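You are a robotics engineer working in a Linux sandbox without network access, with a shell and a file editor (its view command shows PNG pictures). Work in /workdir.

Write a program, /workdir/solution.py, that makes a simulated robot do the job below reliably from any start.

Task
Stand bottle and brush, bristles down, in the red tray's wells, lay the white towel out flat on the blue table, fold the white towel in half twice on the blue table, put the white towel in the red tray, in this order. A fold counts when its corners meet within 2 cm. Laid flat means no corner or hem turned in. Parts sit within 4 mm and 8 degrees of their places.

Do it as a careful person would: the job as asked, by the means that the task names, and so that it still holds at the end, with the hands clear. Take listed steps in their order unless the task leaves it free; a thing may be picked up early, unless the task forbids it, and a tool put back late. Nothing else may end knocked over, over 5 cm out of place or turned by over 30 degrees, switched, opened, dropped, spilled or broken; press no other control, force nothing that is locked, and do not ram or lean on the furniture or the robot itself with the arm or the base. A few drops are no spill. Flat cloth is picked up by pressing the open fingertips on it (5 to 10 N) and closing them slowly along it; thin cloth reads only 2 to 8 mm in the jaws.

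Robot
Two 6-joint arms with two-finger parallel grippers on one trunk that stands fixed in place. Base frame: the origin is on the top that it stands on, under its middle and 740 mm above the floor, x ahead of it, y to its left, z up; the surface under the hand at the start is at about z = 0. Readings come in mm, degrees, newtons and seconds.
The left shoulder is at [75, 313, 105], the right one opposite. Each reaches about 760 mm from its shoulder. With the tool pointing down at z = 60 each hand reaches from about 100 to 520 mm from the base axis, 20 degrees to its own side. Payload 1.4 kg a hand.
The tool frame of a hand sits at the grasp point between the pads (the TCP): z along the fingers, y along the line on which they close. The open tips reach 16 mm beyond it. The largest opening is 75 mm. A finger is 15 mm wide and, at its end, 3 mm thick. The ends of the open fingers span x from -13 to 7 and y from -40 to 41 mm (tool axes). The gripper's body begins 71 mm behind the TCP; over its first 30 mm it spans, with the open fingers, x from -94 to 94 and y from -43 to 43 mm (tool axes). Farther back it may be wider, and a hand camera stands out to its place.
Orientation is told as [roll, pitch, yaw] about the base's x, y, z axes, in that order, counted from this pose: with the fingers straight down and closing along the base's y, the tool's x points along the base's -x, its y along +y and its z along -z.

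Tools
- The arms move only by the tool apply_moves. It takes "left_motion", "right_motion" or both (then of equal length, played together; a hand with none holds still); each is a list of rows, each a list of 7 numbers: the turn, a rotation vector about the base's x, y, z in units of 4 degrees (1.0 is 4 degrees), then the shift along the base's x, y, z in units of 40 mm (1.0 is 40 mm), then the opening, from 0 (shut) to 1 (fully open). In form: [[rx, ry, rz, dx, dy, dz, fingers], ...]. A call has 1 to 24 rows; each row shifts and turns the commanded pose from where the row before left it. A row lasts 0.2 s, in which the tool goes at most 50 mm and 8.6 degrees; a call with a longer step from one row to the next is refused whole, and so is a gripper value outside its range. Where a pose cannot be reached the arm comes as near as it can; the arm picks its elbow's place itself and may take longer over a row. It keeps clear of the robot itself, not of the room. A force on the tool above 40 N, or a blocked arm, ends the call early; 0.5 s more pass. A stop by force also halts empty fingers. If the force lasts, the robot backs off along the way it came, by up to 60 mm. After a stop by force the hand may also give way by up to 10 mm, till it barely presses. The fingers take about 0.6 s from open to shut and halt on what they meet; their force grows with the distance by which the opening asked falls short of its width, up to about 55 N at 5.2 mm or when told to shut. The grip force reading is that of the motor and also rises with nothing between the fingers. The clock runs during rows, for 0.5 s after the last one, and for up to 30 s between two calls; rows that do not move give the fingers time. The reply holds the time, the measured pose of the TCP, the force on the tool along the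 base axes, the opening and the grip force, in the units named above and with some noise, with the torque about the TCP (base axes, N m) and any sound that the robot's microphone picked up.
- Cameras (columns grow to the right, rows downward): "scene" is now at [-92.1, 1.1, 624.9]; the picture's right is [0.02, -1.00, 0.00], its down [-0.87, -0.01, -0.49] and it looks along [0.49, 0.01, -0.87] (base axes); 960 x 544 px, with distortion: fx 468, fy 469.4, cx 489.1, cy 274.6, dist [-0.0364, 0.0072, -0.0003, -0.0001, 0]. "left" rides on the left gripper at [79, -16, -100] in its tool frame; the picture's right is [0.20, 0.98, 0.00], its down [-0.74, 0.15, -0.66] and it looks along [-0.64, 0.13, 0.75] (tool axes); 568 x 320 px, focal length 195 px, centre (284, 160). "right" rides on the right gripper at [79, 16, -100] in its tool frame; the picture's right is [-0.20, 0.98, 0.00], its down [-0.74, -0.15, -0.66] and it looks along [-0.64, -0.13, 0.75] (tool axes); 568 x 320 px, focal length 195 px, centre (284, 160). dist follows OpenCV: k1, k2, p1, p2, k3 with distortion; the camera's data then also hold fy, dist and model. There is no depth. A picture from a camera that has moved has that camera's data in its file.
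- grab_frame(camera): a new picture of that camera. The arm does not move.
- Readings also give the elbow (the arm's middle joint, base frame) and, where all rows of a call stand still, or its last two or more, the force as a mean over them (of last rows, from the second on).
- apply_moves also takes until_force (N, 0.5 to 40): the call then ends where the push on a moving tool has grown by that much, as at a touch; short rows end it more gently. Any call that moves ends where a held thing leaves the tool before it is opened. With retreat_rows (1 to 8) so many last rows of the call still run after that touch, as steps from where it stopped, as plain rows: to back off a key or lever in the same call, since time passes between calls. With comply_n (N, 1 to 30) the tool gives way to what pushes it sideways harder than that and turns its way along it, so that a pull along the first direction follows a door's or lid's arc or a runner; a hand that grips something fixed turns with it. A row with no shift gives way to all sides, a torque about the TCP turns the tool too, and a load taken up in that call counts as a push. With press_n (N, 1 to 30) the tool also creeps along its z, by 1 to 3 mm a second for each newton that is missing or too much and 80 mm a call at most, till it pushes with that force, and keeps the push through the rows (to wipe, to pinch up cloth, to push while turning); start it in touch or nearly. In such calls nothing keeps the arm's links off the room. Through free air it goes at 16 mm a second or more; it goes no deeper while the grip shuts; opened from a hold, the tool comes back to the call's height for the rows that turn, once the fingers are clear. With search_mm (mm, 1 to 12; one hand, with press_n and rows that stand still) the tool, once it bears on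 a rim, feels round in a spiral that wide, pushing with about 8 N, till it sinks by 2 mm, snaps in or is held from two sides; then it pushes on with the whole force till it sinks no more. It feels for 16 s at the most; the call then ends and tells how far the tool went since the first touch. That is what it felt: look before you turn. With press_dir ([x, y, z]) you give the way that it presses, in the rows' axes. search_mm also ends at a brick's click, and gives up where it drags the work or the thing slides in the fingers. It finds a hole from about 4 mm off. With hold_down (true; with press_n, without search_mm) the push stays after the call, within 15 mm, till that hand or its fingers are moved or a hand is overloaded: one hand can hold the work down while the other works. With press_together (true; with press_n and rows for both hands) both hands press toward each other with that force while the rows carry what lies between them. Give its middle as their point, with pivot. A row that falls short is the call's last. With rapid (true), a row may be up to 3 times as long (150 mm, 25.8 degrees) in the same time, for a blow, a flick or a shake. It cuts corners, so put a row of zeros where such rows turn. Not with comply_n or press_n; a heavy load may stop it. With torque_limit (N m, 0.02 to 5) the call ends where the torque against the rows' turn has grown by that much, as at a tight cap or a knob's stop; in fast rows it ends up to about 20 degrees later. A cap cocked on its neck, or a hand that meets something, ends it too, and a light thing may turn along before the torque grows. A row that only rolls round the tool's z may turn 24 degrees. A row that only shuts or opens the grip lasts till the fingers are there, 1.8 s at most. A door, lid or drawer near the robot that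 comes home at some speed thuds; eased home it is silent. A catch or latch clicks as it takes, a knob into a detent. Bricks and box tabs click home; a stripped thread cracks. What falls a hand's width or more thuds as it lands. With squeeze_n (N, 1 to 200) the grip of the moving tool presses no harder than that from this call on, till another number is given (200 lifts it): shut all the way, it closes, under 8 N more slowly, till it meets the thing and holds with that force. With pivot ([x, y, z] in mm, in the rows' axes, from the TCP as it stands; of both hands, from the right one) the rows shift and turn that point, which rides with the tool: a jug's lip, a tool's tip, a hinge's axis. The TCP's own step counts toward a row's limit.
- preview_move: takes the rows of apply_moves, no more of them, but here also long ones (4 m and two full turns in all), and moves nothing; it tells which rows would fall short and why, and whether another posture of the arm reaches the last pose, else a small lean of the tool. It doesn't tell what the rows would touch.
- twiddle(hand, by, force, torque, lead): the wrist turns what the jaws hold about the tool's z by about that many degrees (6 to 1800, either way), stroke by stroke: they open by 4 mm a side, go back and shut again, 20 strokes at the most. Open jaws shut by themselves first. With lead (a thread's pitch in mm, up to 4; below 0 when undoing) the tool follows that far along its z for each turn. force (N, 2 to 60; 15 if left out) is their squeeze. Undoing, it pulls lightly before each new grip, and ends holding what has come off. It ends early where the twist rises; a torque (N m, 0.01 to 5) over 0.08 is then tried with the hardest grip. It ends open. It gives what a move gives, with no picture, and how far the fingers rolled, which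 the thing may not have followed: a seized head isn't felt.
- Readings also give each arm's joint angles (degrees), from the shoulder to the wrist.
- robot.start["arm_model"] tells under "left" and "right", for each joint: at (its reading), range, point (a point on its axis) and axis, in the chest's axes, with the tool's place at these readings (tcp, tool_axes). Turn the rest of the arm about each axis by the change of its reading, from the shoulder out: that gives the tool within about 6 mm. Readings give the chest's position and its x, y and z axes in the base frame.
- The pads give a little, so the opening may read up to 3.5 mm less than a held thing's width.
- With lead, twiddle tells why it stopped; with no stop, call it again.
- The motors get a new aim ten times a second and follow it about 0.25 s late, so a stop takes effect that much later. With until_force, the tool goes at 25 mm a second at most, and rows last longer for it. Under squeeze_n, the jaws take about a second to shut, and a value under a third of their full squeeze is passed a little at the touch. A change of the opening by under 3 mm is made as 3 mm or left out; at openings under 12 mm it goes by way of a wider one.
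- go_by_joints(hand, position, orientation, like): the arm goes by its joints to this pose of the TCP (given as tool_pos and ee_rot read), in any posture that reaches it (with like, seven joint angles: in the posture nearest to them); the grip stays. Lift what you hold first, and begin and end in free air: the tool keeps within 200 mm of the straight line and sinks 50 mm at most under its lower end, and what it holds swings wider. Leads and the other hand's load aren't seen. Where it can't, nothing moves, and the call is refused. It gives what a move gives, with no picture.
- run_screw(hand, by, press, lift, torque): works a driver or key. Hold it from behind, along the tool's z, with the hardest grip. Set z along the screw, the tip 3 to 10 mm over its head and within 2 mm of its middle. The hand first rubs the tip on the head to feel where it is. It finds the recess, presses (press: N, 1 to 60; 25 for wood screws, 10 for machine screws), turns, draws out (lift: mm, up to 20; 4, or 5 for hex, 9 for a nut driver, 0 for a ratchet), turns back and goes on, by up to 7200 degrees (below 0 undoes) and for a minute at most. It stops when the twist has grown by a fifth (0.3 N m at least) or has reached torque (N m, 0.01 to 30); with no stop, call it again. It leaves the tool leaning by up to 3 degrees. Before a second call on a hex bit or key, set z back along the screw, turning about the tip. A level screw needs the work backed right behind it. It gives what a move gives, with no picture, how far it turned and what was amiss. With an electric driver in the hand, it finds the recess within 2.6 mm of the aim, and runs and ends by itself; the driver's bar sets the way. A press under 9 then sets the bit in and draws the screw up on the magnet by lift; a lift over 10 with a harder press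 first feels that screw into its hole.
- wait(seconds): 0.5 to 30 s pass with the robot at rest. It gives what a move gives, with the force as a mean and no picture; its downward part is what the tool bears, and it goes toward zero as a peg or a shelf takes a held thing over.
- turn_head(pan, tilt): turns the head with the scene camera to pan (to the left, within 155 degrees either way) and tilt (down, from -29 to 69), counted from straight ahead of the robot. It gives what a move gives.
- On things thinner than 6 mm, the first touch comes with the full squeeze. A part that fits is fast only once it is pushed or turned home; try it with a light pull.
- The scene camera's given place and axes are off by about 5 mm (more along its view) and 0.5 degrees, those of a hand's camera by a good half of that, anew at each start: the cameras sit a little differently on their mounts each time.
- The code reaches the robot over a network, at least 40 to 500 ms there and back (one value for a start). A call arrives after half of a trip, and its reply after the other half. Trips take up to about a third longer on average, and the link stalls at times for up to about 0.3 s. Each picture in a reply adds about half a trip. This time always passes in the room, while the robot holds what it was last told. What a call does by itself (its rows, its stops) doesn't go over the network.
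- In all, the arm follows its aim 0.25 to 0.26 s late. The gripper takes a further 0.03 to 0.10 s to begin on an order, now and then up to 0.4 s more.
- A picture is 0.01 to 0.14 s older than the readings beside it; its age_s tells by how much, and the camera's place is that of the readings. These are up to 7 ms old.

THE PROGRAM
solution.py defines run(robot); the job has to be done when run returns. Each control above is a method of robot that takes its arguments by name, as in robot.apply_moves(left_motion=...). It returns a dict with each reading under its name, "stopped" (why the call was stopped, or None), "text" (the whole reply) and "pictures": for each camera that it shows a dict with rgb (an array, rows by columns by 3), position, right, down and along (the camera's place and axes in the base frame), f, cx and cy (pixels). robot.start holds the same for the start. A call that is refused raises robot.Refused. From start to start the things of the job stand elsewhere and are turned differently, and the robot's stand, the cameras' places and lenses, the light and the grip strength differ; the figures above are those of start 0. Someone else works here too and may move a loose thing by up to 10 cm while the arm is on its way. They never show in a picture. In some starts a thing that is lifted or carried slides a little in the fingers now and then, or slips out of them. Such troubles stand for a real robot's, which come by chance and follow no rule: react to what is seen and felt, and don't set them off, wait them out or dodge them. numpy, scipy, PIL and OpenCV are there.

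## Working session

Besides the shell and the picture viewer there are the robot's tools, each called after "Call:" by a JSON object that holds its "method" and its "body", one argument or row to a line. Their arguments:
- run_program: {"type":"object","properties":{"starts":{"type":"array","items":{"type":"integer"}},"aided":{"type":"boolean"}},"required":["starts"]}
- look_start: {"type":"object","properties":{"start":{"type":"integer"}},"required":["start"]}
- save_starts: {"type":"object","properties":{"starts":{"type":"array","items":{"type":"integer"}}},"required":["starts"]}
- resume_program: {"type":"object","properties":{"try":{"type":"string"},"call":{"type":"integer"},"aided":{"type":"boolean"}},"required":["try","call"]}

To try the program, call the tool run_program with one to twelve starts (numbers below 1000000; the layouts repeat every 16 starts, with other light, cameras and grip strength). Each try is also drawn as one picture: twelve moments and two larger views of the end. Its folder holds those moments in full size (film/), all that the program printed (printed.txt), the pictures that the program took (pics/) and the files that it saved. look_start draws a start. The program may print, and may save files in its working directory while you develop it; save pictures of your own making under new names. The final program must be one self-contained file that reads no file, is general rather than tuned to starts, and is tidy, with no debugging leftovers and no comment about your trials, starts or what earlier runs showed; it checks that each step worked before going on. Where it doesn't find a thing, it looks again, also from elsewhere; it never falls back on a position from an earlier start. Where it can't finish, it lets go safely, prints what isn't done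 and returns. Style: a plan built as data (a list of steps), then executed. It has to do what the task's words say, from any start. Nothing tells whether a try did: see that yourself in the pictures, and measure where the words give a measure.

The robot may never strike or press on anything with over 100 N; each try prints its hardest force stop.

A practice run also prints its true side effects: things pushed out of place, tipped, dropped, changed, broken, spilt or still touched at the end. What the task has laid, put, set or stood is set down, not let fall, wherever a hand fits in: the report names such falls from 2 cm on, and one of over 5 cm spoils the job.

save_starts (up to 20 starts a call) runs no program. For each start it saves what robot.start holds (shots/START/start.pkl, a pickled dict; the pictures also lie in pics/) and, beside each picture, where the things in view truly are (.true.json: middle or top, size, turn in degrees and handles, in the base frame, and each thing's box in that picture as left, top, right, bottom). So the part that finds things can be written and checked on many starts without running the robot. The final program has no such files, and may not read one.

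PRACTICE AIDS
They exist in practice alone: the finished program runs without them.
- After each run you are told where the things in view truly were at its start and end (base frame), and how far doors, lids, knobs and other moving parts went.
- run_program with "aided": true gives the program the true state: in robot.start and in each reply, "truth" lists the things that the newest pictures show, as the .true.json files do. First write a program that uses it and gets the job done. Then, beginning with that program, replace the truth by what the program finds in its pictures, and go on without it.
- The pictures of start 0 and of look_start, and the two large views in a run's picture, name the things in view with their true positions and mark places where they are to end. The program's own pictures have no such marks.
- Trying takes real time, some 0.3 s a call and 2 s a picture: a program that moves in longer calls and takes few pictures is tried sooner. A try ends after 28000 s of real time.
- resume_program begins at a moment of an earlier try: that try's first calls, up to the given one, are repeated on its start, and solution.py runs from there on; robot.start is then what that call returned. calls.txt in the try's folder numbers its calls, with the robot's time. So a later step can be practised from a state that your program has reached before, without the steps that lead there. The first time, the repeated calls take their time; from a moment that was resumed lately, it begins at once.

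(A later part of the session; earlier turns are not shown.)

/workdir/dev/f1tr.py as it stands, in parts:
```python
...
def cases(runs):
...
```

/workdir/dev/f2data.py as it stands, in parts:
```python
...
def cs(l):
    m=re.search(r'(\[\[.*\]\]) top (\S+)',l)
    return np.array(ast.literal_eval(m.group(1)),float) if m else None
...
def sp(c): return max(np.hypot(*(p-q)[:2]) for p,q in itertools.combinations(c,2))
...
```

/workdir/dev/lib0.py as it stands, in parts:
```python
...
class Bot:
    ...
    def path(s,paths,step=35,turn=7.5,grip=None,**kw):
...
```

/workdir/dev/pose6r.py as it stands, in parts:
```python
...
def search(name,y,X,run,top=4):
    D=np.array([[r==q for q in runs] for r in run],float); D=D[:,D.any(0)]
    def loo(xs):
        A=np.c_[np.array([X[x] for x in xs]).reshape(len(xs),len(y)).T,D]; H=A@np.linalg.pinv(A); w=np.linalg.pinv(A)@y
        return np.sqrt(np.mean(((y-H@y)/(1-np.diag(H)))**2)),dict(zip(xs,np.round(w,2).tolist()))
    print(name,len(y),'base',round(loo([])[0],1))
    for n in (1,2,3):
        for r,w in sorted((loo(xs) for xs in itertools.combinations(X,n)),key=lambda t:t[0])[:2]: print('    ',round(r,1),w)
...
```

```bash
cd /workdir && cat dev/f2mid.py dev/f2data.py dev/mc.py; python3 dev/f2mid.py 071 073 079
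```

```text
import sys; sys.path.insert(0,'/workdir/dev')
from f2data import *
def vecs(l): return [np.array(v.split(),float) for v in re.findall(r'\[([-\d. ]+)\]',l)]
M=[]
for run,d,a,b,E,ls,o in cases(sys.argv[1:]):
    tr=[l for l in open(d+'/trace.txt') if '[[' in l]; t=[float(l.split()[0]) for l in ls if ' over R' in l][0]
    ov=[cs(l) for l in tr if float(l.split()[0])<=t+.05][-1][o]
    mid=lambda c:((c[2]+c[3]-c[0]-c[1])/2)[:2]
    hs=[l for l in ls if 'hand sees' in l]; held=[vecs(l)[0] for l in ls if ' held' in l][-1]; dry=[l for l in ls if ' dry' in l][0].split()[2]
    pin=[l for l in ls if 'pinched' in l][-1]; op=re.search(r' o(\S+)',pin).group(1)
    M.append(mid(b))
    print(run,d.split('start')[1],'mid',mid(b),'over',mid(ov),'z',ov[2:,2],'bottom moved',((b[0]+b[1]-a[0]-a[1])/2)[:2],'o',op,'held',held[:2],'dry',dry,'tw',[l.split()[-2] for l in hs],'skew',round((a[2]+a[3]-a[0]-a[1])[0]/2),'S',round(sp(b)))
print(np.mean(M,0),np.std(M,0))
import sys,re,glob,ast,itertools,numpy as np
np.set_printoptions(suppress=True,precision=1,linewidth=200)
def cs(l):
    m=re.search(r'(\[\[.*\]\]) top (\S+)',l)
    return np.array(ast.literal_eval(m.group(1)),float) if m else None
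def steps(d):
    S=[]
    for l in open(d+'/notes.txt'):
        if 'STEP' in l: S.append([l.split('STEP')[1].strip(),[]])
        elif S: S[-1][1].append(l)
    return S
def sp(c): return max(np.hypot(*(p-q)[:2]) for p,q in itertools.combinations(c,2))
def cases(runs):
  for run in runs:
    for d in sorted(glob.glob(f'/workdir/runs/{run}_start*'),key=lambda d:int(d.split('start')[1])):
        S=steps(d); f2=[ls for n,ls in S if n=='fold_across']
        if len(f2)!=1 or not any(' over ' in l for l in f2[0]): continue
        L=[cs(l) for l in f2[0] if ' scene' in l and cs(l) is not None]
        if not L: continue
        a,b=L[0],L[-1]; o=[1,0,3,2] if a[1][2]<a[0][2] else [0,1,2,3]
        st=[ls for n,ls in S if n=='stow_towel']; E=None
        if len(st)==1 and run!='073':
            E=[cs(l) for l in st[0] if ' scene' in l and cs(l) is not None][-1][o]
        yield run,d,a[o],b[o],E,f2[0],o
if __name__=='__main__':
    rng=np.random.default_rng(0); R=[]; shifts=[]
    C=list(cases(sys.argv[1:]))
    shifts=[(E-E[0]-(b-b[0]))[:,:2] for *_,a,b,E,ls,o in C if E is not None]
    for run,d,a,b,E,ls,o in C:
        r=(b-b[0])[:,:2]; R.append(r)
        print(run,d.split('start')[1].rjust(3),'before R',(a[1]-a[0])[:2],'L',(a[2]-a[3])[:2],'after R',r[1],'L',r[2]-r[3],'gain',(r[2]-r[3])[1]+(a[2]-a[3])[1],'z',b[:,2],'S',round(sp(r)),'own',round(np.hypot(*(r[2]-r[3]))))
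    top=np.array([0,0,1,1])[:,None]
    for sig in (0,2,3,4,5):
        best=[]
        for ox in (-3,-2,0):
          for oy in (-4,-2,0):
            f=[]
            for r in R:
                c=r-top*((r[2]+r[3]-r[0]-r[1])/2-[ox,oy])
                for _ in range(60):
                    q=c+top*rng.normal(0,sig,2); f.append((sp(q)>20,sp(q+shifts[rng.integers(len(shifts))])>20))
            f=np.array(f); best.append((f.any(1).mean().round(3),f.mean(0).round(3).tolist(),ox,oy))
        print(sig,min(best))
import numpy as np,itertools
from scipy.optimize import minimize
rng=np.random.default_rng(0); N=20000; Z=rng.standard_t(6,(N,8,2))/1.22
def fail(b,Lx=7,Ly=4.7,mx=5.5,my=5.5,st=1,gain=-12,soft=True):
    R=Z[:,0]*[3.2,2.5]+[b[0],b[1]]; L=Z[:,1]*[Lx,Ly]+[b[2],gain-b[1]]; M=Z[:,2]*[mx,my]+b[3:5]
    c=np.stack([-R/2,R/2,M+L/2,M-L/2],1)
    s=np.stack([0*R,Z[:,3]*[1.8,2]+[-1,-2],Z[:,4]*[2.5,2.5]+Z[:,5]*[2.3,1.5]+[2,2],Z[:,4]*[2.5,2.5]+Z[:,6]*[2.5,2.5]+[5.5,1.5]],1)*st
    S=[np.max([np.hypot(*(q[:,i]-q[:,j]).T) for i,j in itertools.combinations(range(4),2)],0) for q in (c,c+s)]
    m=np.maximum(*S)
    return np.mean(1/(1+np.exp(-(m-20)/.5))) if soft else (m>20).mean()
print('now',fail(np.array([-1.3,-3.5,-1.5,-4.7,-2.2]),soft=False))
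for kw in [{},dict(Lx=5),dict(mx=3.5),dict(my=3.5),dict(mx=3.5,my=3.5),dict(Ly=3),dict(st=.5),dict(gain=-6),dict(Lx=5,my=3.5),dict(Lx=5,mx=3.5,my=3.5),dict(Lx=5,mx=3.5,my=3.5,Ly=3.5)]:
    r=minimize(lambda b:fail(b,**kw),np.array([0,-5,2,-2,-1.]),method='Powell',options=dict(xtol=.1,ftol=1e-3))
    print(kw,r.x.round(1),round(fail(r.x,soft=False,**kw),3))
071 140 mid [-4.  -1.5] over [-6. -1.] z [17. 24.] bottom moved [2.  1.5] o 4.9 held [ -5.7 -26.1] dry 13.5 tw ['-2', '2', '2'] skew 17 S 8
071 141 mid [-9. -6.] over [-14.5  -2.5] z [15. 39.] bottom moved [2. 6.] o 4.3 held [ -2.8 -21.9] dry 13.5 tw ['-4', '2', '2'] skew 3 S 14
071 142 mid [1.  7.5] over [-1.  8.] z [17. 24.] bottom moved [0. 0.] o 3.8 held [ -2.8 -23.4] dry 16.5 tw ['0', '2', '2'] skew 14 S 13
071 143 mid [-1.5  6.5] over [-3.  6.] z [15. 22.] bottom moved [3.5 5.5] o 3.8 held [ -0.4 -22.2] dry 4.0 tw ['-2', '-2', '-2'] skew 12 S 11
071 144 mid [ 0. -2.] over [-2.5 -1. ] z [19. 31.] bottom moved [2.  4.5] o 5.9 held [ -3.5 -22.7] dry 12.5 tw ['-2', '4', '0'] skew 18 S 7
071 145 mid [-8.  -5.5] over [-15.    2.5] z [30. 48.] bottom moved [2.5 0. ] o 4.1 held [ -2.4 -21.4] dry 10.5 tw ['2', '4', '4'] skew 6 S 19
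071 146 mid [-7. -4.] over [-9.  -3.5] z [21. 24.] bottom moved [4.5 5.5] o 4.3 held [ -0.3 -23.9] dry 13.5 tw ['0', '0', '2'] skew 12 S 12
071 147 mid [ -4.5 -10.5] over [-11.   -3.5] z [30. 47.] bottom moved [3.  4.5] o 4.3 held [ -2.3 -24.2] dry 11.5 tw ['-4', '-2', '-2'] skew 16 S 18
071 148 mid [-9. -2.] over [-10.5  -2. ] z [19. 23.] bottom moved [2.5 1. ] o 7.3 held [ -1.3 -22.7] dry 14.0 tw ['-2', '2', '2'] skew 16 S 14
071 149 mid [-10.    2.5] over [-11.5   3.5] z [18. 27.] bottom moved [ 4.  -0.5] o 8.0 held [ -1.1 -22.5] dry 17.5 tw ['-2', '2', '4'] skew 10 S 14
071 150 mid [-2. -3.] over [-9.  -0.5] z [19. 37.] bottom moved [1.  4.5] o 4.2 held [ -0.5 -22.3] dry 11.0 tw ['-4', '0', '-2'] skew 12 S 8
071 151 mid [-4. -2.] over [-6.5 -1. ] z [25. 28.] bottom moved [-1.  2.] o 5.6 held [ -3.5 -21.4] dry 17.0 tw ['-6', '0', '2'] skew 20 S 19
073 153 mid [-4.5  2.5] over [-6.  3.] z [17. 25.] bottom moved [4.  1.5] o 7.7 held [ -1.8 -24.3] dry 10.0 tw ['0', '0', '0'] skew 6 S 11
073 154 mid [ 13.5 -10. ] over [ 2.  -9.5] z [40. 43.] bottom moved [-2.  1.] o 4.1 held [ -4.1 -23.5] dry 8.5 tw ['-2', '0', '2'] skew 13 S 20
073 155 mid [-11. -10.] over [-16.5  -5.5] z [24. 36.] bottom moved [3. 5.] o 4.2 held [ -6.7 -23.7] dry 16.5 tw ['-6', '0', '0'] skew 18 S 22
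073 156 mid [-3. -2.] over [-8. -1.] z [15. 33.] bottom moved [1.  4.5] o 4.5 held [ -2.7 -21.6] dry 17.0 tw ['-2', '2', '2'] skew 20 S 8
073 157 mid [-11.5  -2. ] over [-14.5  -1.5] z [16. 22.] bottom moved [2. 4.] o 4.6 held [ -3.7 -24.6] dry 12.5 tw ['-4', '2', '2'] skew 10 S 19
073 158 mid [-9.  -8.5] over [-38.  25.] z [47. 53.] bottom moved [2.5 6.5] o 4.0 held [ -2.5 -23.8] dry 16.0 tw ['-2', '4', '4'] skew 10 S 26
073 159 mid [ 2.5 13. ] over [ 2. 13.] z [17. 24.] bottom moved [ 0.5 -1.5] o 4.6 held [  0.1 -26.1] dry 4.5 tw ['-6', '-2', '0'] skew -3 S 19
073 160 mid [-2.5 -4. ] over [-8.  -2.5] z [24. 34.] bottom moved [0.  4.5] o 4.3 held [ -4.  -21.4] dry 11.0 tw ['-4', '2', '2'] skew 10 S 10
073 161 mid [-8.5 -5.5] over [-11.   -3.5] z [25. 32.] bottom moved [2.5 6. ] o 5.9 held [ -1.7 -23.6] dry 7.0 tw ['2', '2', '4'] skew 8 S 21
073 162 mid [-10.5   0.5] over [-12.    0.5] z [15. 23.] bottom moved [5.  3.5] o 7.8 held [ -2.3 -23.7] dry 14.0 tw ['0', '2', '0'] skew 14 S 14
073 163 mid [-4.5 -5.5] over [-5.5 -1. ] z [38. 36.] bottom moved [-0.5  0.5] o 4.0 held [ -1.4 -23.4] dry 14.5 tw ['0', '-2', '-2'] skew 16 S 16
079 164 mid [-29.    7.5] over [-29.5  11. ] z [35.  8.] bottom moved [1.5 2.5] o 6.0 held [ -2.1 -27.4] dry 13.0 tw ['2', '0', '0'] skew 10 S 78
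079 165 mid [-1.5  1.5] over [-6.5  4.5] z [19. 40.] bottom moved [1.5 2.5] o 4.0 held [  1.2 -24.1] dry 11.0 tw ['-4', '2', '2'] skew 8 S 14
079 166 mid [-6.   0.5] over [-11.    4.5] z [20. 40.] bottom moved [2.5 2.5] o 4.3 held [ -1.8 -20.5] dry 8.0 tw ['0', '0', '0'] skew -2 S 13
079 167 mid [3.  0.5] over [-2.  4.] z [22. 41.] bottom moved [1. 3.] o 6.1 held [ -4.4 -21.4] dry 14.0 tw ['-4', '2', '2'] skew 19 S 11
079 168 mid [  0.5 -11. ] over [-17.5  23. ] z [42. 40.] bottom moved [-1.   3.5] o 4.2 held [ -2.6 -25.5] dry 11.5 tw ['-6', '-6', '-6'] skew -3 S 15
079 169 mid [-6.5  0.5] over [-8.  1.] z [16. 22.] bottom moved [4. 3.] o 6.8 held [ -2.4 -22.4] dry 10.0 tw ['-4', '0', '2'] skew 8 S 14
079 170 mid [13.5 -6. ] over [10.5  0.5] z [39. 44.] bottom moved [-3.5 -0.5] o 4.0 held [ -2.8 -23. ] dry 11.0 tw ['0', '0', '2'] skew 9 S 18
079 171 mid [-7.5  0.5] over [-10.5   2. ] z [22. 29.] bottom moved [2. 6.] o 4.0 held [ -4.9 -22.2] dry 12.5 tw ['-4', '-2', '-2'] skew 6 S 16
079 172 mid [-1.5 -0.5] over [-8.  2.] z [19. 38.] bottom moved [0.5 3. ] o 4.2 held [ -1.3 -21.9] dry 14.5 tw ['-2', '2', '2'] skew 17 S 10
079 173 mid [-2.5  0. ] over [-8.   2.5] z [20. 39.] bottom moved [-1.  3.] o 4.1 held [ -1.5 -21.5] dry 13.5 tw ['-2', '0', '0'] skew 4 S 14
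079 174 mid [ 2.5 -3. ] over [-0.5  0. ] z [25. 34.] bottom moved [0.  2.5] o 6.7 held [ -2.4 -22.2] dry 17.0 tw ['0', '0', '2'] skew 14 S 12
079 175 mid [5. 7.] over [4.  6.5] z [14. 23.] bottom moved [1.5 1. ] o 3.4 held [  1.3 -23.1] dry 8.0 tw ['-4', '-2', '-4'] skew 0 S 14
[-3.9 -1.5] [7.3 5.5]
```

```bash
cd /workdir && cat > dev/zcor.py <<'E'
import sys; sys.path.insert(0,'/workdir/dev')
import f2data, f1tr, numpy as np, re
from f2data import cs
np.set_printoptions(suppress=True,precision=2,linewidth=200)
def reg(X,y,name):
    X=np.c_[np.ones(len(y)),X]; b=np.linalg.lstsq(X,y,rcond=None)[0]; H=X@np.linalg.pinv(X); loo=(y-X@b)/(1-np.diag(H))
    print(name,'n',len(y),'sd',y.std().round(1),'loo',loo.std().round(1),'b',b)
runs=sys.argv[1:]
D=[]
for run,d,a,b,E,ls,o in f2data.cases(runs):
    if f2data.sp(b)>40: continue
    tr=[l for l in open(d+'/trace.txt') if '[[' in l]; t=[float(l.split()[0]) for l in ls if ' over R' in l][0]
    ov=[cs(l) for l in tr if float(l.split()[0])<=t+.05][-1][o]
    top=float([re.search(r'top (\S+)',l).group(1) for l in tr if float(l.split()[0])<=t+.05][-1])
    mid=((b[2]+b[3]-b[0]-b[1])/2)[:2]
    pr=[l for l in ls if 'pressed' in l][-1]; pz=float(re.search(r'\[([^]]*)\]',pr).group(1).split(',')[2])
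    D.append([*mid,ov[2,2],ov[3,2],top,pz,run=='079'])
D=np.array(D,float)
for k,n in enumerate('xy'):
    for cols in ([2],[3],[2,3],[4],[5],[2,3,5],[4,5]): reg(D[:,cols+[6]],D[:,k],f'F2 mid_{n} {cols}')
C=list(f1tr.cases(runs))
for h in ('left','right'):
    c=[x for x in C if x['h']==h and abs(x['e']).max()<30]
    for k,n in enumerate('xy'):
        reg(np.array([[x['o'][2],x['run']=='079'] for x in c],float),np.array([x['e'][k] for x in c]),f'F1 {h} {n} z')
        reg(np.array([[x['held'][2],x['run']=='079'] for x in c],float),np.array([x['e'][k] for x in c]),f'F1 {h} {n} heldz')
        reg(np.array([[x['o'][2],x['held'][2],x['run']=='079'] for x in c],float),np.array([x['e'][k] for x in c]),f'F1 {h} {n} both')
E
python3 dev/zcor.py 071 073 079; python3 dev/f1tr.py 079
```

```text
F2 mid_x [2] n 34 sd 6.0 loo 6.2 b [-8.94  0.19  4.43]
F2 mid_x [3] n 34 sd 6.0 loo 6.2 b [-7.77  0.1   4.22]
F2 mid_x [2, 3] n 34 sd 6.0 loo 6.3 b [-7.71  0.24 -0.08  4.65]
F2 mid_x [4] n 34 sd 6.0 loo 6.5 b [-17.15   0.29   4.99]
F2 mid_x [5] n 34 sd 6.0 loo 6.0 b [-20.76   0.73   4.47]
F2 mid_x [2, 3, 5] n 34 sd 6.0 loo 6.3 b [-35.91   0.25  -0.01   1.18   4.26]
F2 mid_x [4, 5] n 34 sd 6.0 loo 6.5 b [-33.52   0.29   0.74   4.9 ]
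F2 mid_y [2] n 34 sd 5.3 loo 4.1 b [ 7.44 -0.43  1.63]
F2 mid_y [3] n 34 sd 5.3 loo 4.3 b [11.19 -0.42  2.8 ]
F2 mid_y [2, 3] n 34 sd 5.3 loo 4.0 b [11.13 -0.27 -0.23  2.32]
F2 mid_y [4] n 34 sd 5.3 loo 5.3 b [14.78 -0.4   0.75]
F2 mid_y [5] n 34 sd 5.3 loo 5.3 b [-39.09   1.68   1.11]
F2 mid_y [2, 3, 5] n 34 sd 5.3 loo 4.1 b [-6.71 -0.26 -0.19  0.74  2.07]
F2 mid_y [4, 5] n 34 sd 5.3 loo 5.0 b [-22.01  -0.39   1.67   0.53]
F1 left x z n 33 sd 5.5 loo 4.8 b [ 7.43 -0.39  6.24]
F1 left x heldz n 33 sd 5.5 loo 3.7 b [-13.84   0.88   4.81]
F1 left x both n 33 sd 5.5 loo 3.7 b [-9.33 -0.19  0.84  4.86]
F1 left y z n 33 sd 4.1 loo 4.3 b [-18.25   0.37  -0.1 ]
F1 left y heldz n 33 sd 4.1 loo 4.5 b [-10.03  -0.04  -0.06]
F1 left y both n 33 sd 4.1 loo 4.4 b [-19.18   0.38   0.05  -0.18]
F1 right x z n 33 sd 3.7 loo 3.9 b [ 1.07 -0.16  1.88]
F1 right x heldz n 33 sd 3.7 loo 4.0 b [-0.65 -0.05  1.9 ]
F1 right x both n 33 sd 3.7 loo 4.1 b [ 1.39 -0.15 -0.03  1.92]
F1 right y z n 33 sd 3.3 loo 3.4 b [-4.24  0.09 -2.53]
F1 right y heldz n 33 sd 3.3 loo 3.5 b [-3.35  0.03 -2.55]
F1 right y both n 33 sd 3.3 loo 3.6 b [-4.46  0.08  0.02 -2.56]
079 169 l e [ 1. -4.] over [-15.  -4.  28.] open [ 1. -4. 10.] tips-seen [ -9. -28.  26.] tips-true [-2. -9.] rot [10. -9.] o 2.2 held [ 18. -15.] bot [0. 0.] at [453. -23.] 1
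079 170 l e [  2. -10.] over [-12.  -9.  21.] open [  2. -10.  11.] tips-seen [-12. -29.  26.] tips-true [-11. -25.] rot [ 13. -10.] o 2.2 held [ 16. -17.] bot [-1.  0.] at [473. -12.] 1
079 167 l e [ 4. -5.] over [-13.   1.  15.] open [ 4. -5. 12.] tips-seen [ -6. -28.  30.] tips-true [-13. -21.] rot [ 27. -24.] o 2.0 held [ 18. -14.] bot [ 2. -1.] at [ 483. -124.] 1
079 165 l e [ 5. -6.] over [-13.  -2.  22.] open [ 5. -6. 14.] tips-seen [ -6. -29.  30.] tips-true [-14. -14.] rot [ 18. -17.] o 2.3 held [ 16. -18.] bot [0. 0.] at [466. -78.] 1
079 168 l e [ 5. -5.] over [-13.  -1.  19.] open [ 5. -5. 11.] tips-seen [ -9. -29.  33.] tips-true [-12. -20.] rot [ 26. -25.] o 2.2 held [ 16. -16.] bot [0. 0.] at [ 464. -137.] 1
079 174 l e [  5. -12.] over [-11.  -7.  24.] open [  5. -12.  13.] tips-seen [ -6. -30.  30.] tips-true [-15. -27.] rot [ 11. -10.] o 2.2 held [ 20. -11.] bot [-1.  0.] at [481.  18.] 1
079 172 l e [  6. -16.] over [-10. -11.  18.] open [  5. -16.  16.] tips-seen [-12. -29.  28.] tips-true [-11. -34.] rot [ 15. -11.] o 2.4 held [ 17. -13.] bot [ 0. -1.] at [477. -10.] 1
079 175 l e [  6. -16.] over [ -9. -17.  22.] open [  6. -16.  12.] tips-seen [-10. -30.  24.] tips-true [ -9. -28.] rot [ 8. -4.] o 2.4 held [ 20. -16.] bot [0. 0.] at [498.  85.] 1
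079 166 l e [  8. -18.] over [ -6. -19.  16.] open [  8. -18.  12.] tips-seen [-10. -30.  26.] tips-true [ -2. -35.] rot [10. -7.] o 2.4 held [ 16. -12.] bot [0. 0.] at [445.   5.] 1
079 171 l e [11. -9.] over [-6. -9. 18.] open [11. -9. 12.] tips-seen [ -4. -29.  30.] tips-true [ -5. -31.] rot [ 21. -18.] o 2.2 held [ 14. -15.] bot [ 1. -1.] at [474. -61.] 1
079 173 l e [ 11. -18.] over [ -6. -13.  21.] open [ 11. -18.  14.] tips-seen [-11. -30.  30.] tips-true [ -0. -45.] rot [ 16. -11.] o 2.4 held [ 16. -17.] bot [0. 0.] at [464. -11.] 1
079 168 r e [-9. -4.] over [-24.  -6.  23.] open [-9. -4.  9.] tips-seen [-7. 10. 24.] tips-true [-20.  -7.] rot [ 8. -3.] o 2.4 held [16. 20.] bot [-1.  0.] at [ 506. -551.] 1
079 166 r e [ -6. -10.] over [-18. -13.  16.] open [ -6. -10.  15.] tips-seen [-10.   9.  18.] tips-true [-18.   4.] rot [-0.  0.] o 2.4 held [14. 23.] bot [ 1. -1.] at [ 495. -412.] 1
079 173 r e [ -1. -10.] over [-12.  -9.  14.] open [ -1. -10.  11.] tips-seen [-8.  8. 20.] tips-true [-13.   9.] rot [-0.  0.] o 2.4 held [14. 22.] bot [1. 0.] at [ 466. -432.] 2
079 174 r e [ -1. -10.] over [ -9. -10.  17.] open [ -1. -10.  15.] tips-seen [-10.   8.  18.] tips-true [-15.  14.] rot [0. 0.] o 2.2 held [14. 19.] bot [0. 0.] at [ 496. -400.] 1
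079 175 r e [-1. -7.] over [-12. -10.  13.] open [-1. -7. 14.] tips-seen [-8.  9. 18.] tips-true [-7.  1.] rot [ 0. -0.] o 2.4 held [15. 20.] bot [1. 0.] at [ 512. -336.] 1
079 172 r e [ 1. -5.] over [ 1. -4.  5.] open [ 1. -5.  8.] tips-seen [-7.  9. 18.] tips-true [-9.  9.] rot [ 0. -0.] o 1.4 held [14. 21.] bot [ 0. -2.] at [ 465. -428.] 1
079 171 r e [ 2. -8.] over [-3. -8. 12.] open [ 2. -8.  8.] tips-seen [-7.  8. 20.] tips-true [-7. 10.] rot [ 0. -0.] o 2.4 held [13. 23.] bot [0. 0.] at [ 475. -483.] 1
079 170 r e [4. 1.] over [-8.  2. 19.] open [ 4.  1. 11.] tips-seen [-9.  9. 19.] tips-true [-11.   7.] rot [-0. -0.] o 2.2 held [20. 18.] bot [0. 0.] at [ 471. -433.] 2
079 165 r e [ 5. -2.] over [-6. -4. 17.] open [ 5. -2. 14.] tips-seen [-8.  9. 20.] tips-true [-7.  9.] rot [-0.  0.] o 2.3 held [15. 20.] bot [0. 0.] at [ 460. -498.] 2
079 167 r e [ 6. -5.] over [-9. -8. 19.] open [ 6. -5. 11.] tips-seen [-8.  9. 20.] tips-true [-7. 18.] rot [ 1. -1.] o 2.4 held [17. 18.] bot [1. 1.] at [ 474. -542.] 1
079 169 r e [6. 0.] over [-7. -6. 13.] open [ 6.  0. 13.] tips-seen [-8.  4. 17.] tips-true [-6.  2.] rot [ 0. -0.] o 2.2 held [15. 19.] bot [ 0. -3.] at [ 481. -440.] 1
```

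```bash
cd /workdir && cat > dev/mc2.py <<'E'
import numpy as np,itertools
from scipy.optimize import minimize
rng=np.random.default_rng(0); N=20000; Z=rng.standard_t(6,(N,8,2))/1.22
def fail(b,Rx=4.2,Ry=3.3,Lx=4.8,Ly=4.3,mx=6,my=5.3,st=1,gain=-18,soft=True,both=False):
    R=Z[:,0]*[Rx,Ry]+[b[0],b[1]]; L=Z[:,1]*[Lx,Ly]+[b[2],b[5]]; M=Z[:,2]*[mx,my]+b[3:5]
    c=np.stack([-R/2,R/2,M+L/2,M-L/2],1)
    s=np.stack([0*R,Z[:,3]*[1.8,2]+[-1,-2],Z[:,4]*[2.5,2.5]+Z[:,5]*[2.3,1.5]+[2,2],Z[:,4]*[2.5,2.5]+Z[:,6]*[2.5,2.5]+[5.5,1.5]],1)*st
    S=[np.max([np.hypot(*(q[:,i]-q[:,j]).T) for i,j in itertools.combinations(range(4),2)],0) for q in (c,c+s)]
    m=np.maximum(*S)
    if both: return (S[0]>20).mean(),(m>20).mean()
    return np.mean(1/(1+np.exp(-(m-20)/.5))) if soft else (m>20).mean()
for kw in [{},dict(my=3.5),dict(mx=4),dict(mx=4,my=3.5),dict(mx=4,my=3.5,st=.5),dict(mx=4,my=3.5,Lx=3.5,Ly=3.5),dict(mx=4,my=3.5,Rx=3,Ry=2.5),dict(mx=3,my=3,Lx=3.5,Ly=3.5,Rx=3,Ry=2.5)]:
    f=lambda b:fail(np.r_[b,-18-b[1]-6+0*b[0]+6*0],**kw) if 0 else fail(np.r_[b,-12-b[1]],**kw)
    r=minimize(f,np.array([0,-5,2,-2,-1.]),method='Powell',options=dict(xtol=.1,ftol=1e-3))
    print(kw,r.x.round(1),np.round(fail(np.r_[r.x,-12-r.x[1]],both=True,**kw),3))
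E
python3 dev/mc2.py
```

```text
{} [ 1.1 -5.5  2.7 -3.  -2.4] [0.101 0.187]
{'my': 3.5} [ 1.2 -5.8  2.6 -3.  -2.8] [0.068 0.136]
{'mx': 4} [ 1.2 -5.6  2.4 -3.3 -2.4] [0.068 0.138]
{'mx': 4, 'my': 3.5} [ 1.3 -5.9  2.6 -3.4 -2.8] [0.039 0.089]
{'mx': 4, 'my': 3.5, 'st': 0.5} [ 0.5 -6.8  0.8 -1.6 -1.3] [0.027 0.04 ]
{'mx': 4, 'my': 3.5, 'Lx': 3.5, 'Ly': 3.5} [ 1.2 -5.5  2.8 -3.4 -3. ] [0.028 0.069]
{'mx': 4, 'my': 3.5, 'Rx': 3, 'Ry': 2.5} [ 1.4 -6.6  2.6 -3.4 -2.9] [0.032 0.077]
{'mx': 3, 'my': 3, 'Lx': 3.5, 'Ly': 3.5, 'Rx': 3, 'Ry': 2.5} [ 1.5 -6.4  2.9 -3.7 -3.2] [0.012 0.039]
```

```bash
cd /workdir && for r in 074 075 076 077 078; do echo $r; tail -1 runs/${r}_start145/solution.py 2>/dev/null; cat runs/${r}_start145/printed.txt | head -20; done; ls runs/078_start145
```

```text
074
NAME='A'
first [[-4, -2], [-15, -11], [-5, -2]]
grip [[-1, 1], [-1, 3], [4, 7]] tail [63, -659] z [3, 9, 13, 24] o 7.2
pre [[0, 1], [2, 9], [5, 13]] tail [56, -333] z [3, 9, 14, 25] o 6.7
(-80, 135, 30) [[0, 1], [3, 15], [7, 19]] tail [65, -245] z [3, 9, 15, 24] o 6.8
(-60, 126, 30) [[-1, 1], [3, 18], [6, 20]] tail [65, -230] z [3, 9, 15, 26] o 6.8
(-40, 117, 30) [[-1, 0], [2, 19], [7, 19]] tail [63, -210] z [3, 9, 19, 39] o 6.8
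(-20, 108, 30) [[0, 11], [2, 28], [12, 25]] tail [56, -155] z [54, 60, 61, 55] o 6.7
(-7, 97, 25) [[0, 8], [2, 24], [11, 25]] tail [56, -158] z [52, 59, 61, 56] o 6.7
(7, 86, 20) [[-1, 6], [1, 21], [11, 20]] tail [57, -154] z [46, 52, 54, 50] o 6.7
(20, 75, 15) [[-1, 7], [1, 19], [11, 19]] tail [56, -150] z [37, 44, 46, 44] o 6.6
(31, 60, 8) [[-1, 5], [1, 17], [10, 19]] tail [57, -149] z [30, 37, 39, 38] o 6.6
(42, 46, 0) [[-1, 3], [1, 20], [11, 23]] tail [57, -149] z [26, 33, 30, 30] o 6.6
end [[-1, 3], [1, 20], [11, 22]] tail [57, -149] z [25, 32, 29, 30] o 35.6
075
NAME='A'
first [[-4, -2], [-15, -11], [-5, -2]]
grip [[0, 1], [-1, 2], [0, 2]] tail [65, -645] z [3, 9, 13, 24] o 9.0
pre [[-1, 1], [-1, 2], [1, 2]] tail [55, -301] z [3, 9, 13, 24] o 8.9
(-80, 135, 30) [[0, 1], [-1, 2], [3, -3]] tail [62, -212] z [3, 9, 10, 23] o 8.9
(-60, 126, 30) [[-1, -2], [-1, 5], [3, -2]] tail [63, -196] z [3, 9, 12, 28] o 8.9
(-40, 117, 30) [[2, 0], [2, 6], [9, 7]] tail [60, -177] z [22, 36, 41, 57] o 8.9
(-20, 108, 30) [[1, 2], [-1, 4], [7, 6]] tail [53, -149] z [28, 36, 47, 54] o 8.9
(-7, 97, 25) [[0, 2], [0, 7], [8, 5]] tail [54, -149] z [21, 30, 40, 43] o 8.9
(7, 86, 20) [[1, 2], [2, 8], [9, 6]] tail [54, -146] z [7, 13, 22, 29] o 8.9
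(20, 75, 15) [[1, 2], [1, 7], [9, 6]] tail [55, -134] z [7, 13, 18, 27] o 8.9
(31, 60, 8) [[1, 3], [1, 9], [9, 7]] tail [54, -126] z [7, 13, 18, 27] o 8.9
(42, 46, 0) [[1, 4], [1, 11], [9, 9]] tail [53, -122] z [7, 13, 18, 27] o 8.9
end [[1, 4], [1, 10], [9, 9]] tail [53, -122] z [7, 13, 18, 27] o 35.9
076
NAME='B'
first [[-4, -2], [-15, -11], [-5, -2]]
grip [[-1, 1], [-1, 1], [1, 2]] tail [65, -645] z [3, 9, 13, 24] o 8.9
pre [[0, 1], [-1, 2], [2, 2]] tail [56, -306] z [3, 9, 13, 24] o 8.9
(-80, 135, 30) [[-1, 1], [-1, 3], [3, -2]] tail [63, -215] z [3, 9, 11, 23] o 8.9
(-55, 134, 30) [[0, -1], [0, 5], [4, -4]] tail [60, -184] z [3, 11, 14, 34] o 8.9
(-25, 132, 30) [[1, 1], [2, 8], [10, 6]] tail [54, -146] z [7, 13, 25, 31] o 8.9
(-7, 129, 28) [[1, 1], [2, 6], [10, 5]] tail [55, -137] z [7, 13, 18, 27] o 8.9
(12, 125, 25) [[1, 1], [2, 7], [10, 5]] tail [55, -121] z [7, 13, 18, 27] o 8.9
(22, 105, 18) [[1, 2], [2, 8], [10, 6]] tail [54, -117] z [7, 13, 18, 27] o 8.9
(32, 85, 12) [[1, 1], [2, 8], [10, 6]] tail [54, -116] z [7, 13, 18, 27] o 8.9
(37, 65, 6) [[1, 1], [2, 8], [10, 6]] tail [54, -116] z [7, 13, 18, 27] o 8.9
(42, 46, 0) [[1, 2], [2, 9], [10, 7]] tail [54, -116] z [7, 13, 18, 27] o 8.9
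end [[1, 2], [2, 9], [10, 7]] tail [54, -116] z [7, 13, 18, 27] o 35.9
077
NAME='C'
first [[-4, -2], [-15, -11], [-5, -2]]
grip [[0, 1], [-1, 2], [1, 3]] tail [65, -645] z [3, 9, 13, 24] o 8.8
pre [[0, 1], [-1, 3], [2, 2]] tail [56, -302] z [3, 9, 13, 24] o 8.8
(-80, 135, 10) [[0, -1], [1, 3], [5, -5]] tail [59, -206] z [3, 9, 10, 23] o 8.8
(-55, 134, 5) [[2, -1], [4, 7], [10, 8]] tail [63, -145] z [7, 14, 34, 47] o 8.8
(-25, 132, 0) [[1, -1], [3, 2], [12, -2]] tail [63, -127] z [7, 12, 17, 25] o 8.8
(-7, 129, 0) [[1, -1], [4, 2], [12, -2]] tail [62, -109] z [7, 12, 17, 25] o 8.8
(12, 125, 0) [[1, -1], [4, 2], [12, -2]] tail [61, -95] z [7, 12, 17, 26] o 8.8
(22, 105, 0) [[1, -1], [4, 2], [12, -1]] tail [61, -95] z [7, 12, 17, 26] o 8.8
(32, 85, 0) [[1, -1], [4, 3], [12, -1]] tail [61, -95] z [7, 12, 17, 26] o 8.8
(37, 65, 0) [[1, -1], [4, 3], [12, -1]] tail [61, -95] z [7, 12, 17, 26] o 8.8
(42, 46, 0) [[1, -1], [4, 3], [12, -1]] tail [61, -95] z [7, 12, 17, 26] o 8.8
end [[1, -1], [4, 3], [11, -1]] tail [61, -95] z [7, 12, 17, 26] o 35.8
078
NAME='D'
first [[-4, -2], [-15, -11], [-5, -2]]
grip [[-1, 1], [-1, 2], [1, 4]] tail [65, -645] z [3, 9, 13, 24] o 8.8
pre [[0, 1], [-1, 3], [1, 5]] tail [61, -612] z [3, 9, 13, 25] o 8.8
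(-250, 70, 55) [[0, 1], [0, 2], [2, 4]] tail [63, -422] z [3, 9, 13, 25] o 8.8
(-170, 72, 52) [[0, 1], [-1, 2], [2, 4]] tail [62, -340] z [3, 9, 13, 25] o 8.8
(-120, 72, 50) [[0, 1], [0, 2], [2, 4]] tail [58, -292] z [3, 9, 13, 25] o 8.8
(-80, 72, 48) [[0, 1], [0, 5], [3, 6]] tail [52, -243] z [3, 10, 13, 23] o 8.8
(-50, 72, 40) [[-1, 1], [-1, 9], [4, 6]] tail [49, -213] z [3, 9, 13, 27] o 8.7
(-20, 72, 30) [[1, 9], [1, 17], [10, 19]] tail [50, -164] z [52, 56, 68, 71] o 8.7
(10, 70, 20) [[0, 2], [0, 11], [9, 9]] tail [51, -149] z [17, 22, 34, 37] o 8.7
(35, 66, 10) [[0, 5], [0, 11], [9, 10]] tail [54, -124] z [7, 13, 18, 27] o 8.7
(58, 60, 0) [[1, 5], [1, 10], [10, 10]] tail [55, -96] z [7, 13, 18, 27] o 8.7
(50, 46, 0) [[1, 5], [1, 10], [10, 10]] tail [55, -96] z [7, 13, 18, 27] o 8.7
end [[1, 5], [1, 10], [10, 10]] tail [55, -96] z [7, 13, 18, 27] o 35.7
000_scene.png
001_scene.png
002_scene.png
003_right.png
calls.txt
film
film.png
log.pkl
notes.txt
pics
printed.txt
solution.py
trace.txt
```

```bash
cd /workdir && cat > dev/stowseq.py <<'E'
import sys,re,glob,ast,numpy as np
for run in sys.argv[1:]:
  for d in sorted(glob.glob(f'/workdir/runs/{run}_start*'),key=lambda d:int(d.split('start')[1])):
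    notes=open(d+'/notes.txt').read().split('\n'); tr=open(d+'/trace.txt').read().split('\n')
    t0=[float(l.split()[0]) for l in notes if 'STEP stow' in l]
    if len(t0)!=1: continue
    R=[]
    for l in tr:
        m=re.search(r'(\[\[.*\]\]) top (\S+)',l)
        if not m or float(l.split()[0])<t0[0] or ' L ' not in l: continue
        R.append((np.array(ast.literal_eval(m.group(1)),float),np.array(ast.literal_eval(re.search(r'L (\[[^]]*\])',l).group(1))),float(re.search(r' o(\S+)',l).group(1)),l))
    k=[i for i,r in enumerate(R) if r[2]<20]
    if not k: continue
    k=k[0]; c0=R[0][0]; o=[1,0,3,2] if c0[1,2]<c0[0,2] else [0,1,2,3]; b=c0[o]-c0[o[0]]
    print(run,d.split('start')[1],'first',b[1:,:2].astype(int).tolist(),'grip-corner x',round(R[k][1][0]-c0[:,0].mean()))
    last=None
    for r in R[k:]:
        e=r[0][o]; dd=(e-e[0]-b)[1:,:2].astype(int).tolist()
        if dd!=last: print('    ',r[1].astype(int).tolist(),dd,'c1',(e[0]-c0[o[0]]).astype(int).tolist())
        last=dd
E
python3 dev/stowseq.py 071
```

```text
071 140 first [[-4, -4], [-4, -6], [-8, -1]] grip-corner x -60
     [264, -242, 37] [[0, 0], [0, -1], [8, 11]] c1 [1, 1, 0]
     [264, -242, 37] [[0, 0], [0, 0], [8, 11]] c1 [1, 1, 0]
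     [262, -239, 42] [[1, 0], [1, 0], [9, 11]] c1 [2, 4, 0]
     [262, -239, 47] [[0, -1], [0, -1], [8, 10]] c1 [3, 6, 0]
     [274, 118, 146] [[1, -1], [1, -2], [10, 4]] c1 [12, 415, 0]
     [268, 242, 49] [[-1, 0], [2, 4], [11, 11]] c1 [11, 508, 4]
     [269, 254, 44] [[-1, -1], [2, 3], [11, 10]] c1 [11, 511, 4]
071 141 first [[-1, -3], [-6, -9], [-13, -6]] grip-corner x -59
     [271, -237, 33] [[0, -1], [1, 0], [0, 0]] c1 [1, 3, 0]
     [271, -236, 33] [[0, -1], [1, 0], [0, 1]] c1 [1, 3, 0]
     [270, -235, 45] [[1, -1], [1, 0], [1, 0]] c1 [2, 8, 0]
     [275, 120, 144] [[1, -1], [2, -1], [2, -7]] c1 [13, 409, 0]
     [268, 246, 51] [[-2, -5], [3, 1], [5, -5]] c1 [14, 502, 4]
     [268, 258, 43] [[-1, -4], [4, 4], [5, -1]] c1 [14, 511, 4]
     [271, 268, 43] [[-1, -4], [4, 4], [5, 0]] c1 [14, 522, 4]
     [272, 273, 44] [[-1, -5], [5, 3], [6, -1]] c1 [14, 524, 4]
071 142 first [[-1, -6], [3, 2], [-2, 7]] grip-corner x -55
     [275, -188, 40] [[0, 0], [-1, 0], [1, 2]] c1 [0, 0, 0]
     [275, -188, 41] [[0, 0], [0, 0], [1, 2]] c1 [0, 0, 0]
     [273, -186, 46] [[1, 0], [0, 0], [1, 2]] c1 [1, 4, 0]
     [277, 167, 143] [[1, 0], [0, -1], [2, -4]] c1 [11, 414, 0]
     [272, 292, 50] [[0, -3], [0, 2], [2, -2]] c1 [7, 515, 4]
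     [271, 293, 45] [[0, -3], [0, 2], [2, -1]] c1 [7, 516, 4]
071 143 first [[-9, -6], [-4, 3], [-8, 4]] grip-corner x -63
     [271, -150, 32] [[0, 0], [0, 0], [0, 0]] c1 [0, 0, 0]
     [270, -150, 43] [[0, 0], [1, 0], [1, 0]] c1 [0, 0, 0]
     [263, 222, 141] [[1, 0], [1, 2], [4, 0]] c1 [-5, 413, 0]
     [264, 343, 49] [[0, 0], [0, 6], [6, 4]] c1 [1, 503, 4]
     [263, 346, 46] [[0, 0], [0, 6], [6, 3]] c1 [1, 504, 4]
     [263, 347, 46] [[-1, 1], [0, 6], [6, 4]] c1 [1, 504, 4]
071 144 first [[-1, -5], [0, -7], [-1, -2]] grip-corner x -42
     [284, -237, 30] [[0, 0], [1, 1], [1, 1]] c1 [0, 0, 0]
     [284, -236, 30] [[1, -1], [1, 0], [1, 1]] c1 [0, 1, 0]
     [282, -235, 36] [[1, 0], [1, 0], [1, 1]] c1 [1, 3, 0]
     [272, 120, 147] [[1, 0], [2, 0], [3, -4]] c1 [11, 417, 0]
     [268, 241, 48] [[-1, -3], [2, 4], [3, 0]] c1 [10, 502, 4]
     [268, 254, 44] [[-1, -3], [2, 3], [3, 0]] c1 [11, 516, 4]
     [267, 258, 44] [[-1, -3], [3, 4], [4, 0]] c1 [11, 520, 4]
071 145 first [[-4, -1], [-15, -11], [-5, -2]] grip-corner x -56
     [270, -273, 41] [[-1, 0], [-2, 1], [-1, 1]] c1 [-2, -10, 0]
     [269, -270, 44] [[-1, 0], [-2, 1], [1, 3]] c1 [-2, -10, 0]
     [269, -271, 53] [[-1, 0], [-2, 1], [1, 4]] c1 [-2, -10, 0]
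     [269, 114, 146] [[-1, 0], [-2, 5], [3, 5]] c1 [-8, 423, 0]
     [266, 241, 50] [[1, 14], [0, 26], [9, 28]] c1 [-13, 504, 4]
     [265, 241, 45] [[1, 14], [0, 27], [9, 29]] c1 [-13, 504, 4]
     [266, 245, 45] [[1, 14], [0, 26], [9, 29]] c1 [-13, 504, 4]
071 146 first [[5, -5], [-5, -11], [-4, -2]] grip-corner x -54
     [276, -235, 26] [[0, 0], [0, 0], [0, 0]] c1 [0, 0, 0]
     [275, -234, 36] [[0, 0], [0, 0], [1, 0]] c1 [0, 0, 0]
     [268, 117, 145] [[0, -1], [1, -2], [2, -3]] c1 [16, 413, 0]
     [264, 243, 50] [[-6, -4], [-5, -2], [-1, -1]] c1 [15, 502, 4]
     [264, 250, 43] [[-6, -4], [-4, -1], [-1, 0]] c1 [14, 507, 4]
     [265, 255, 44] [[-6, -4], [-4, -2], [-1, -1]] c1 [13, 512, 4]
071 147 first [[-1, -2], [-8, -16], [-2, -7]] grip-corner x -35
     [295, -230, 55] [[0, 0], [2, 2], [2, 2]] c1 [2, 3, 0]
     [295, -230, 66] [[-1, -1], [2, 2], [2, 2]] c1 [3, 5, 0]
     [275, 112, 147] [[0, -2], [5, 1], [4, -2]] c1 [10, 414, 0]
     [269, 237, 50] [[1, -2], [10, 7], [11, 6]] c1 [2, 509, 4]
     [268, 249, 41] [[1, -3], [10, 7], [11, 6]] c1 [2, 520, 4]
     [270, 262, 44] [[1, -2], [10, 7], [11, 6]] c1 [3, 539, 4]
     [269, 270, 45] [[1, -3], [10, 6], [11, 5]] c1 [3, 540, 4]
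071 148 first [[-4, -1], [-13, -6], [-9, 1]] grip-corner x -54
     [272, -244, 35] [[0, 0], [-1, 0], [1, 1]] c1 [0, 0, 1]
     [272, -243, 36] [[0, 0], [0, 0], [1, 1]] c1 [0, 0, 1]
     [271, -242, 41] [[0, 0], [0, 1], [2, 2]] c1 [0, 0, 1]
     [273, 116, 145] [[0, -1], [0, 1], [5, 2]] c1 [-1, 411, 0]
     [266, 239, 51] [[1, 0], [1, 6], [8, 7]] c1 [-4, 506, 4]
071 149 first [[5, -1], [-9, -2], [-6, 6]] grip-corner x -55
     [269, -283, 34] [[0, 0], [0, 0], [0, 1]] c1 [0, 0, 0]
     [269, -283, 34] [[0, 0], [0, 0], [1, 2]] c1 [0, 0, 0]
     [267, -280, 38] [[0, 1], [1, 0], [1, 2]] c1 [1, 3, 0]
     [267, -279, 43] [[-1, 1], [0, 0], [0, 2]] c1 [2, 4, 0]
     [275, 53, 146] [[0, 0], [2, -2], [4, -3]] c1 [3, 397, 0]
     [270, 184, 51] [[-2, 0], [1, 0], [6, 0]] c1 [3, 498, 4]
     [269, 186, 44] [[-2, 0], [3, 3], [7, 4]] c1 [3, 498, 4]
     [269, 187, 44] [[-2, -1], [3, 3], [7, 4]] c1 [3, 499, 4]
     [269, 197, 43] [[-2, 0], [3, 3], [7, 4]] c1 [3, 499, 4]
071 150 first [[-2, -6], [-2, -8], [-4, -4]] grip-corner x -58
     [268, -240, 27] [[0, 1], [-1, 0], [0, 2]] c1 [1, 0, 0]
     [268, -240, 28] [[0, 1], [-1, 1], [0, 2]] c1 [1, 0, 0]
     [267, -237, 34] [[0, 0], [0, 0], [1, 1]] c1 [2, 4, 0]
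     [272, 116, 145] [[-1, -2], [-1, -4], [1, -7]] c1 [12, 414, 0]
     [266, 241, 50] [[-3, -4], [-2, -2], [1, -6]] c1 [14, 504, 4]
     [265, 248, 44] [[-3, -2], [-2, 1], [1, -3]] c1 [14, 507, 4]
     [265, 253, 43] [[-3, -1], [-2, 1], [1, -3]] c1 [14, 512, 4]
     [266, 261, 43] [[-3, -2], [-2, 1], [1, -3]] c1 [14, 512, 4]
071 151 first [[1, 0], [-6, -11], [-1, 7]] grip-corner x -38
     [289, -354, 33] [[1, 0], [2, 2], [1, 2]] c1 [0, 1, 0]
     [288, -352, 37] [[0, 0], [1, 1], [1, 2]] c1 [1, 2, 0]
     [287, -351, 39] [[1, 0], [2, 1], [1, 2]] c1 [1, 3, 0]
     [269, 8, 146] [[1, -1], [3, 0], [2, -4]] c1 [-6, 420, 0]
     [270, 136, 48] [[0, -2], [4, 1], [2, -2]] c1 [1, 516, 4]
     [270, 138, 46] [[1, -1], [5, 3], [2, 0]] c1 [1, 517, 4]
     [271, 142, 44] [[1, -1], [5, 4], [2, 0]] c1 [1, 520, 4]
     [270, 157, 44] [[1, -1], [5, 4], [3, 0]] c1 [1, 520, 4]
```

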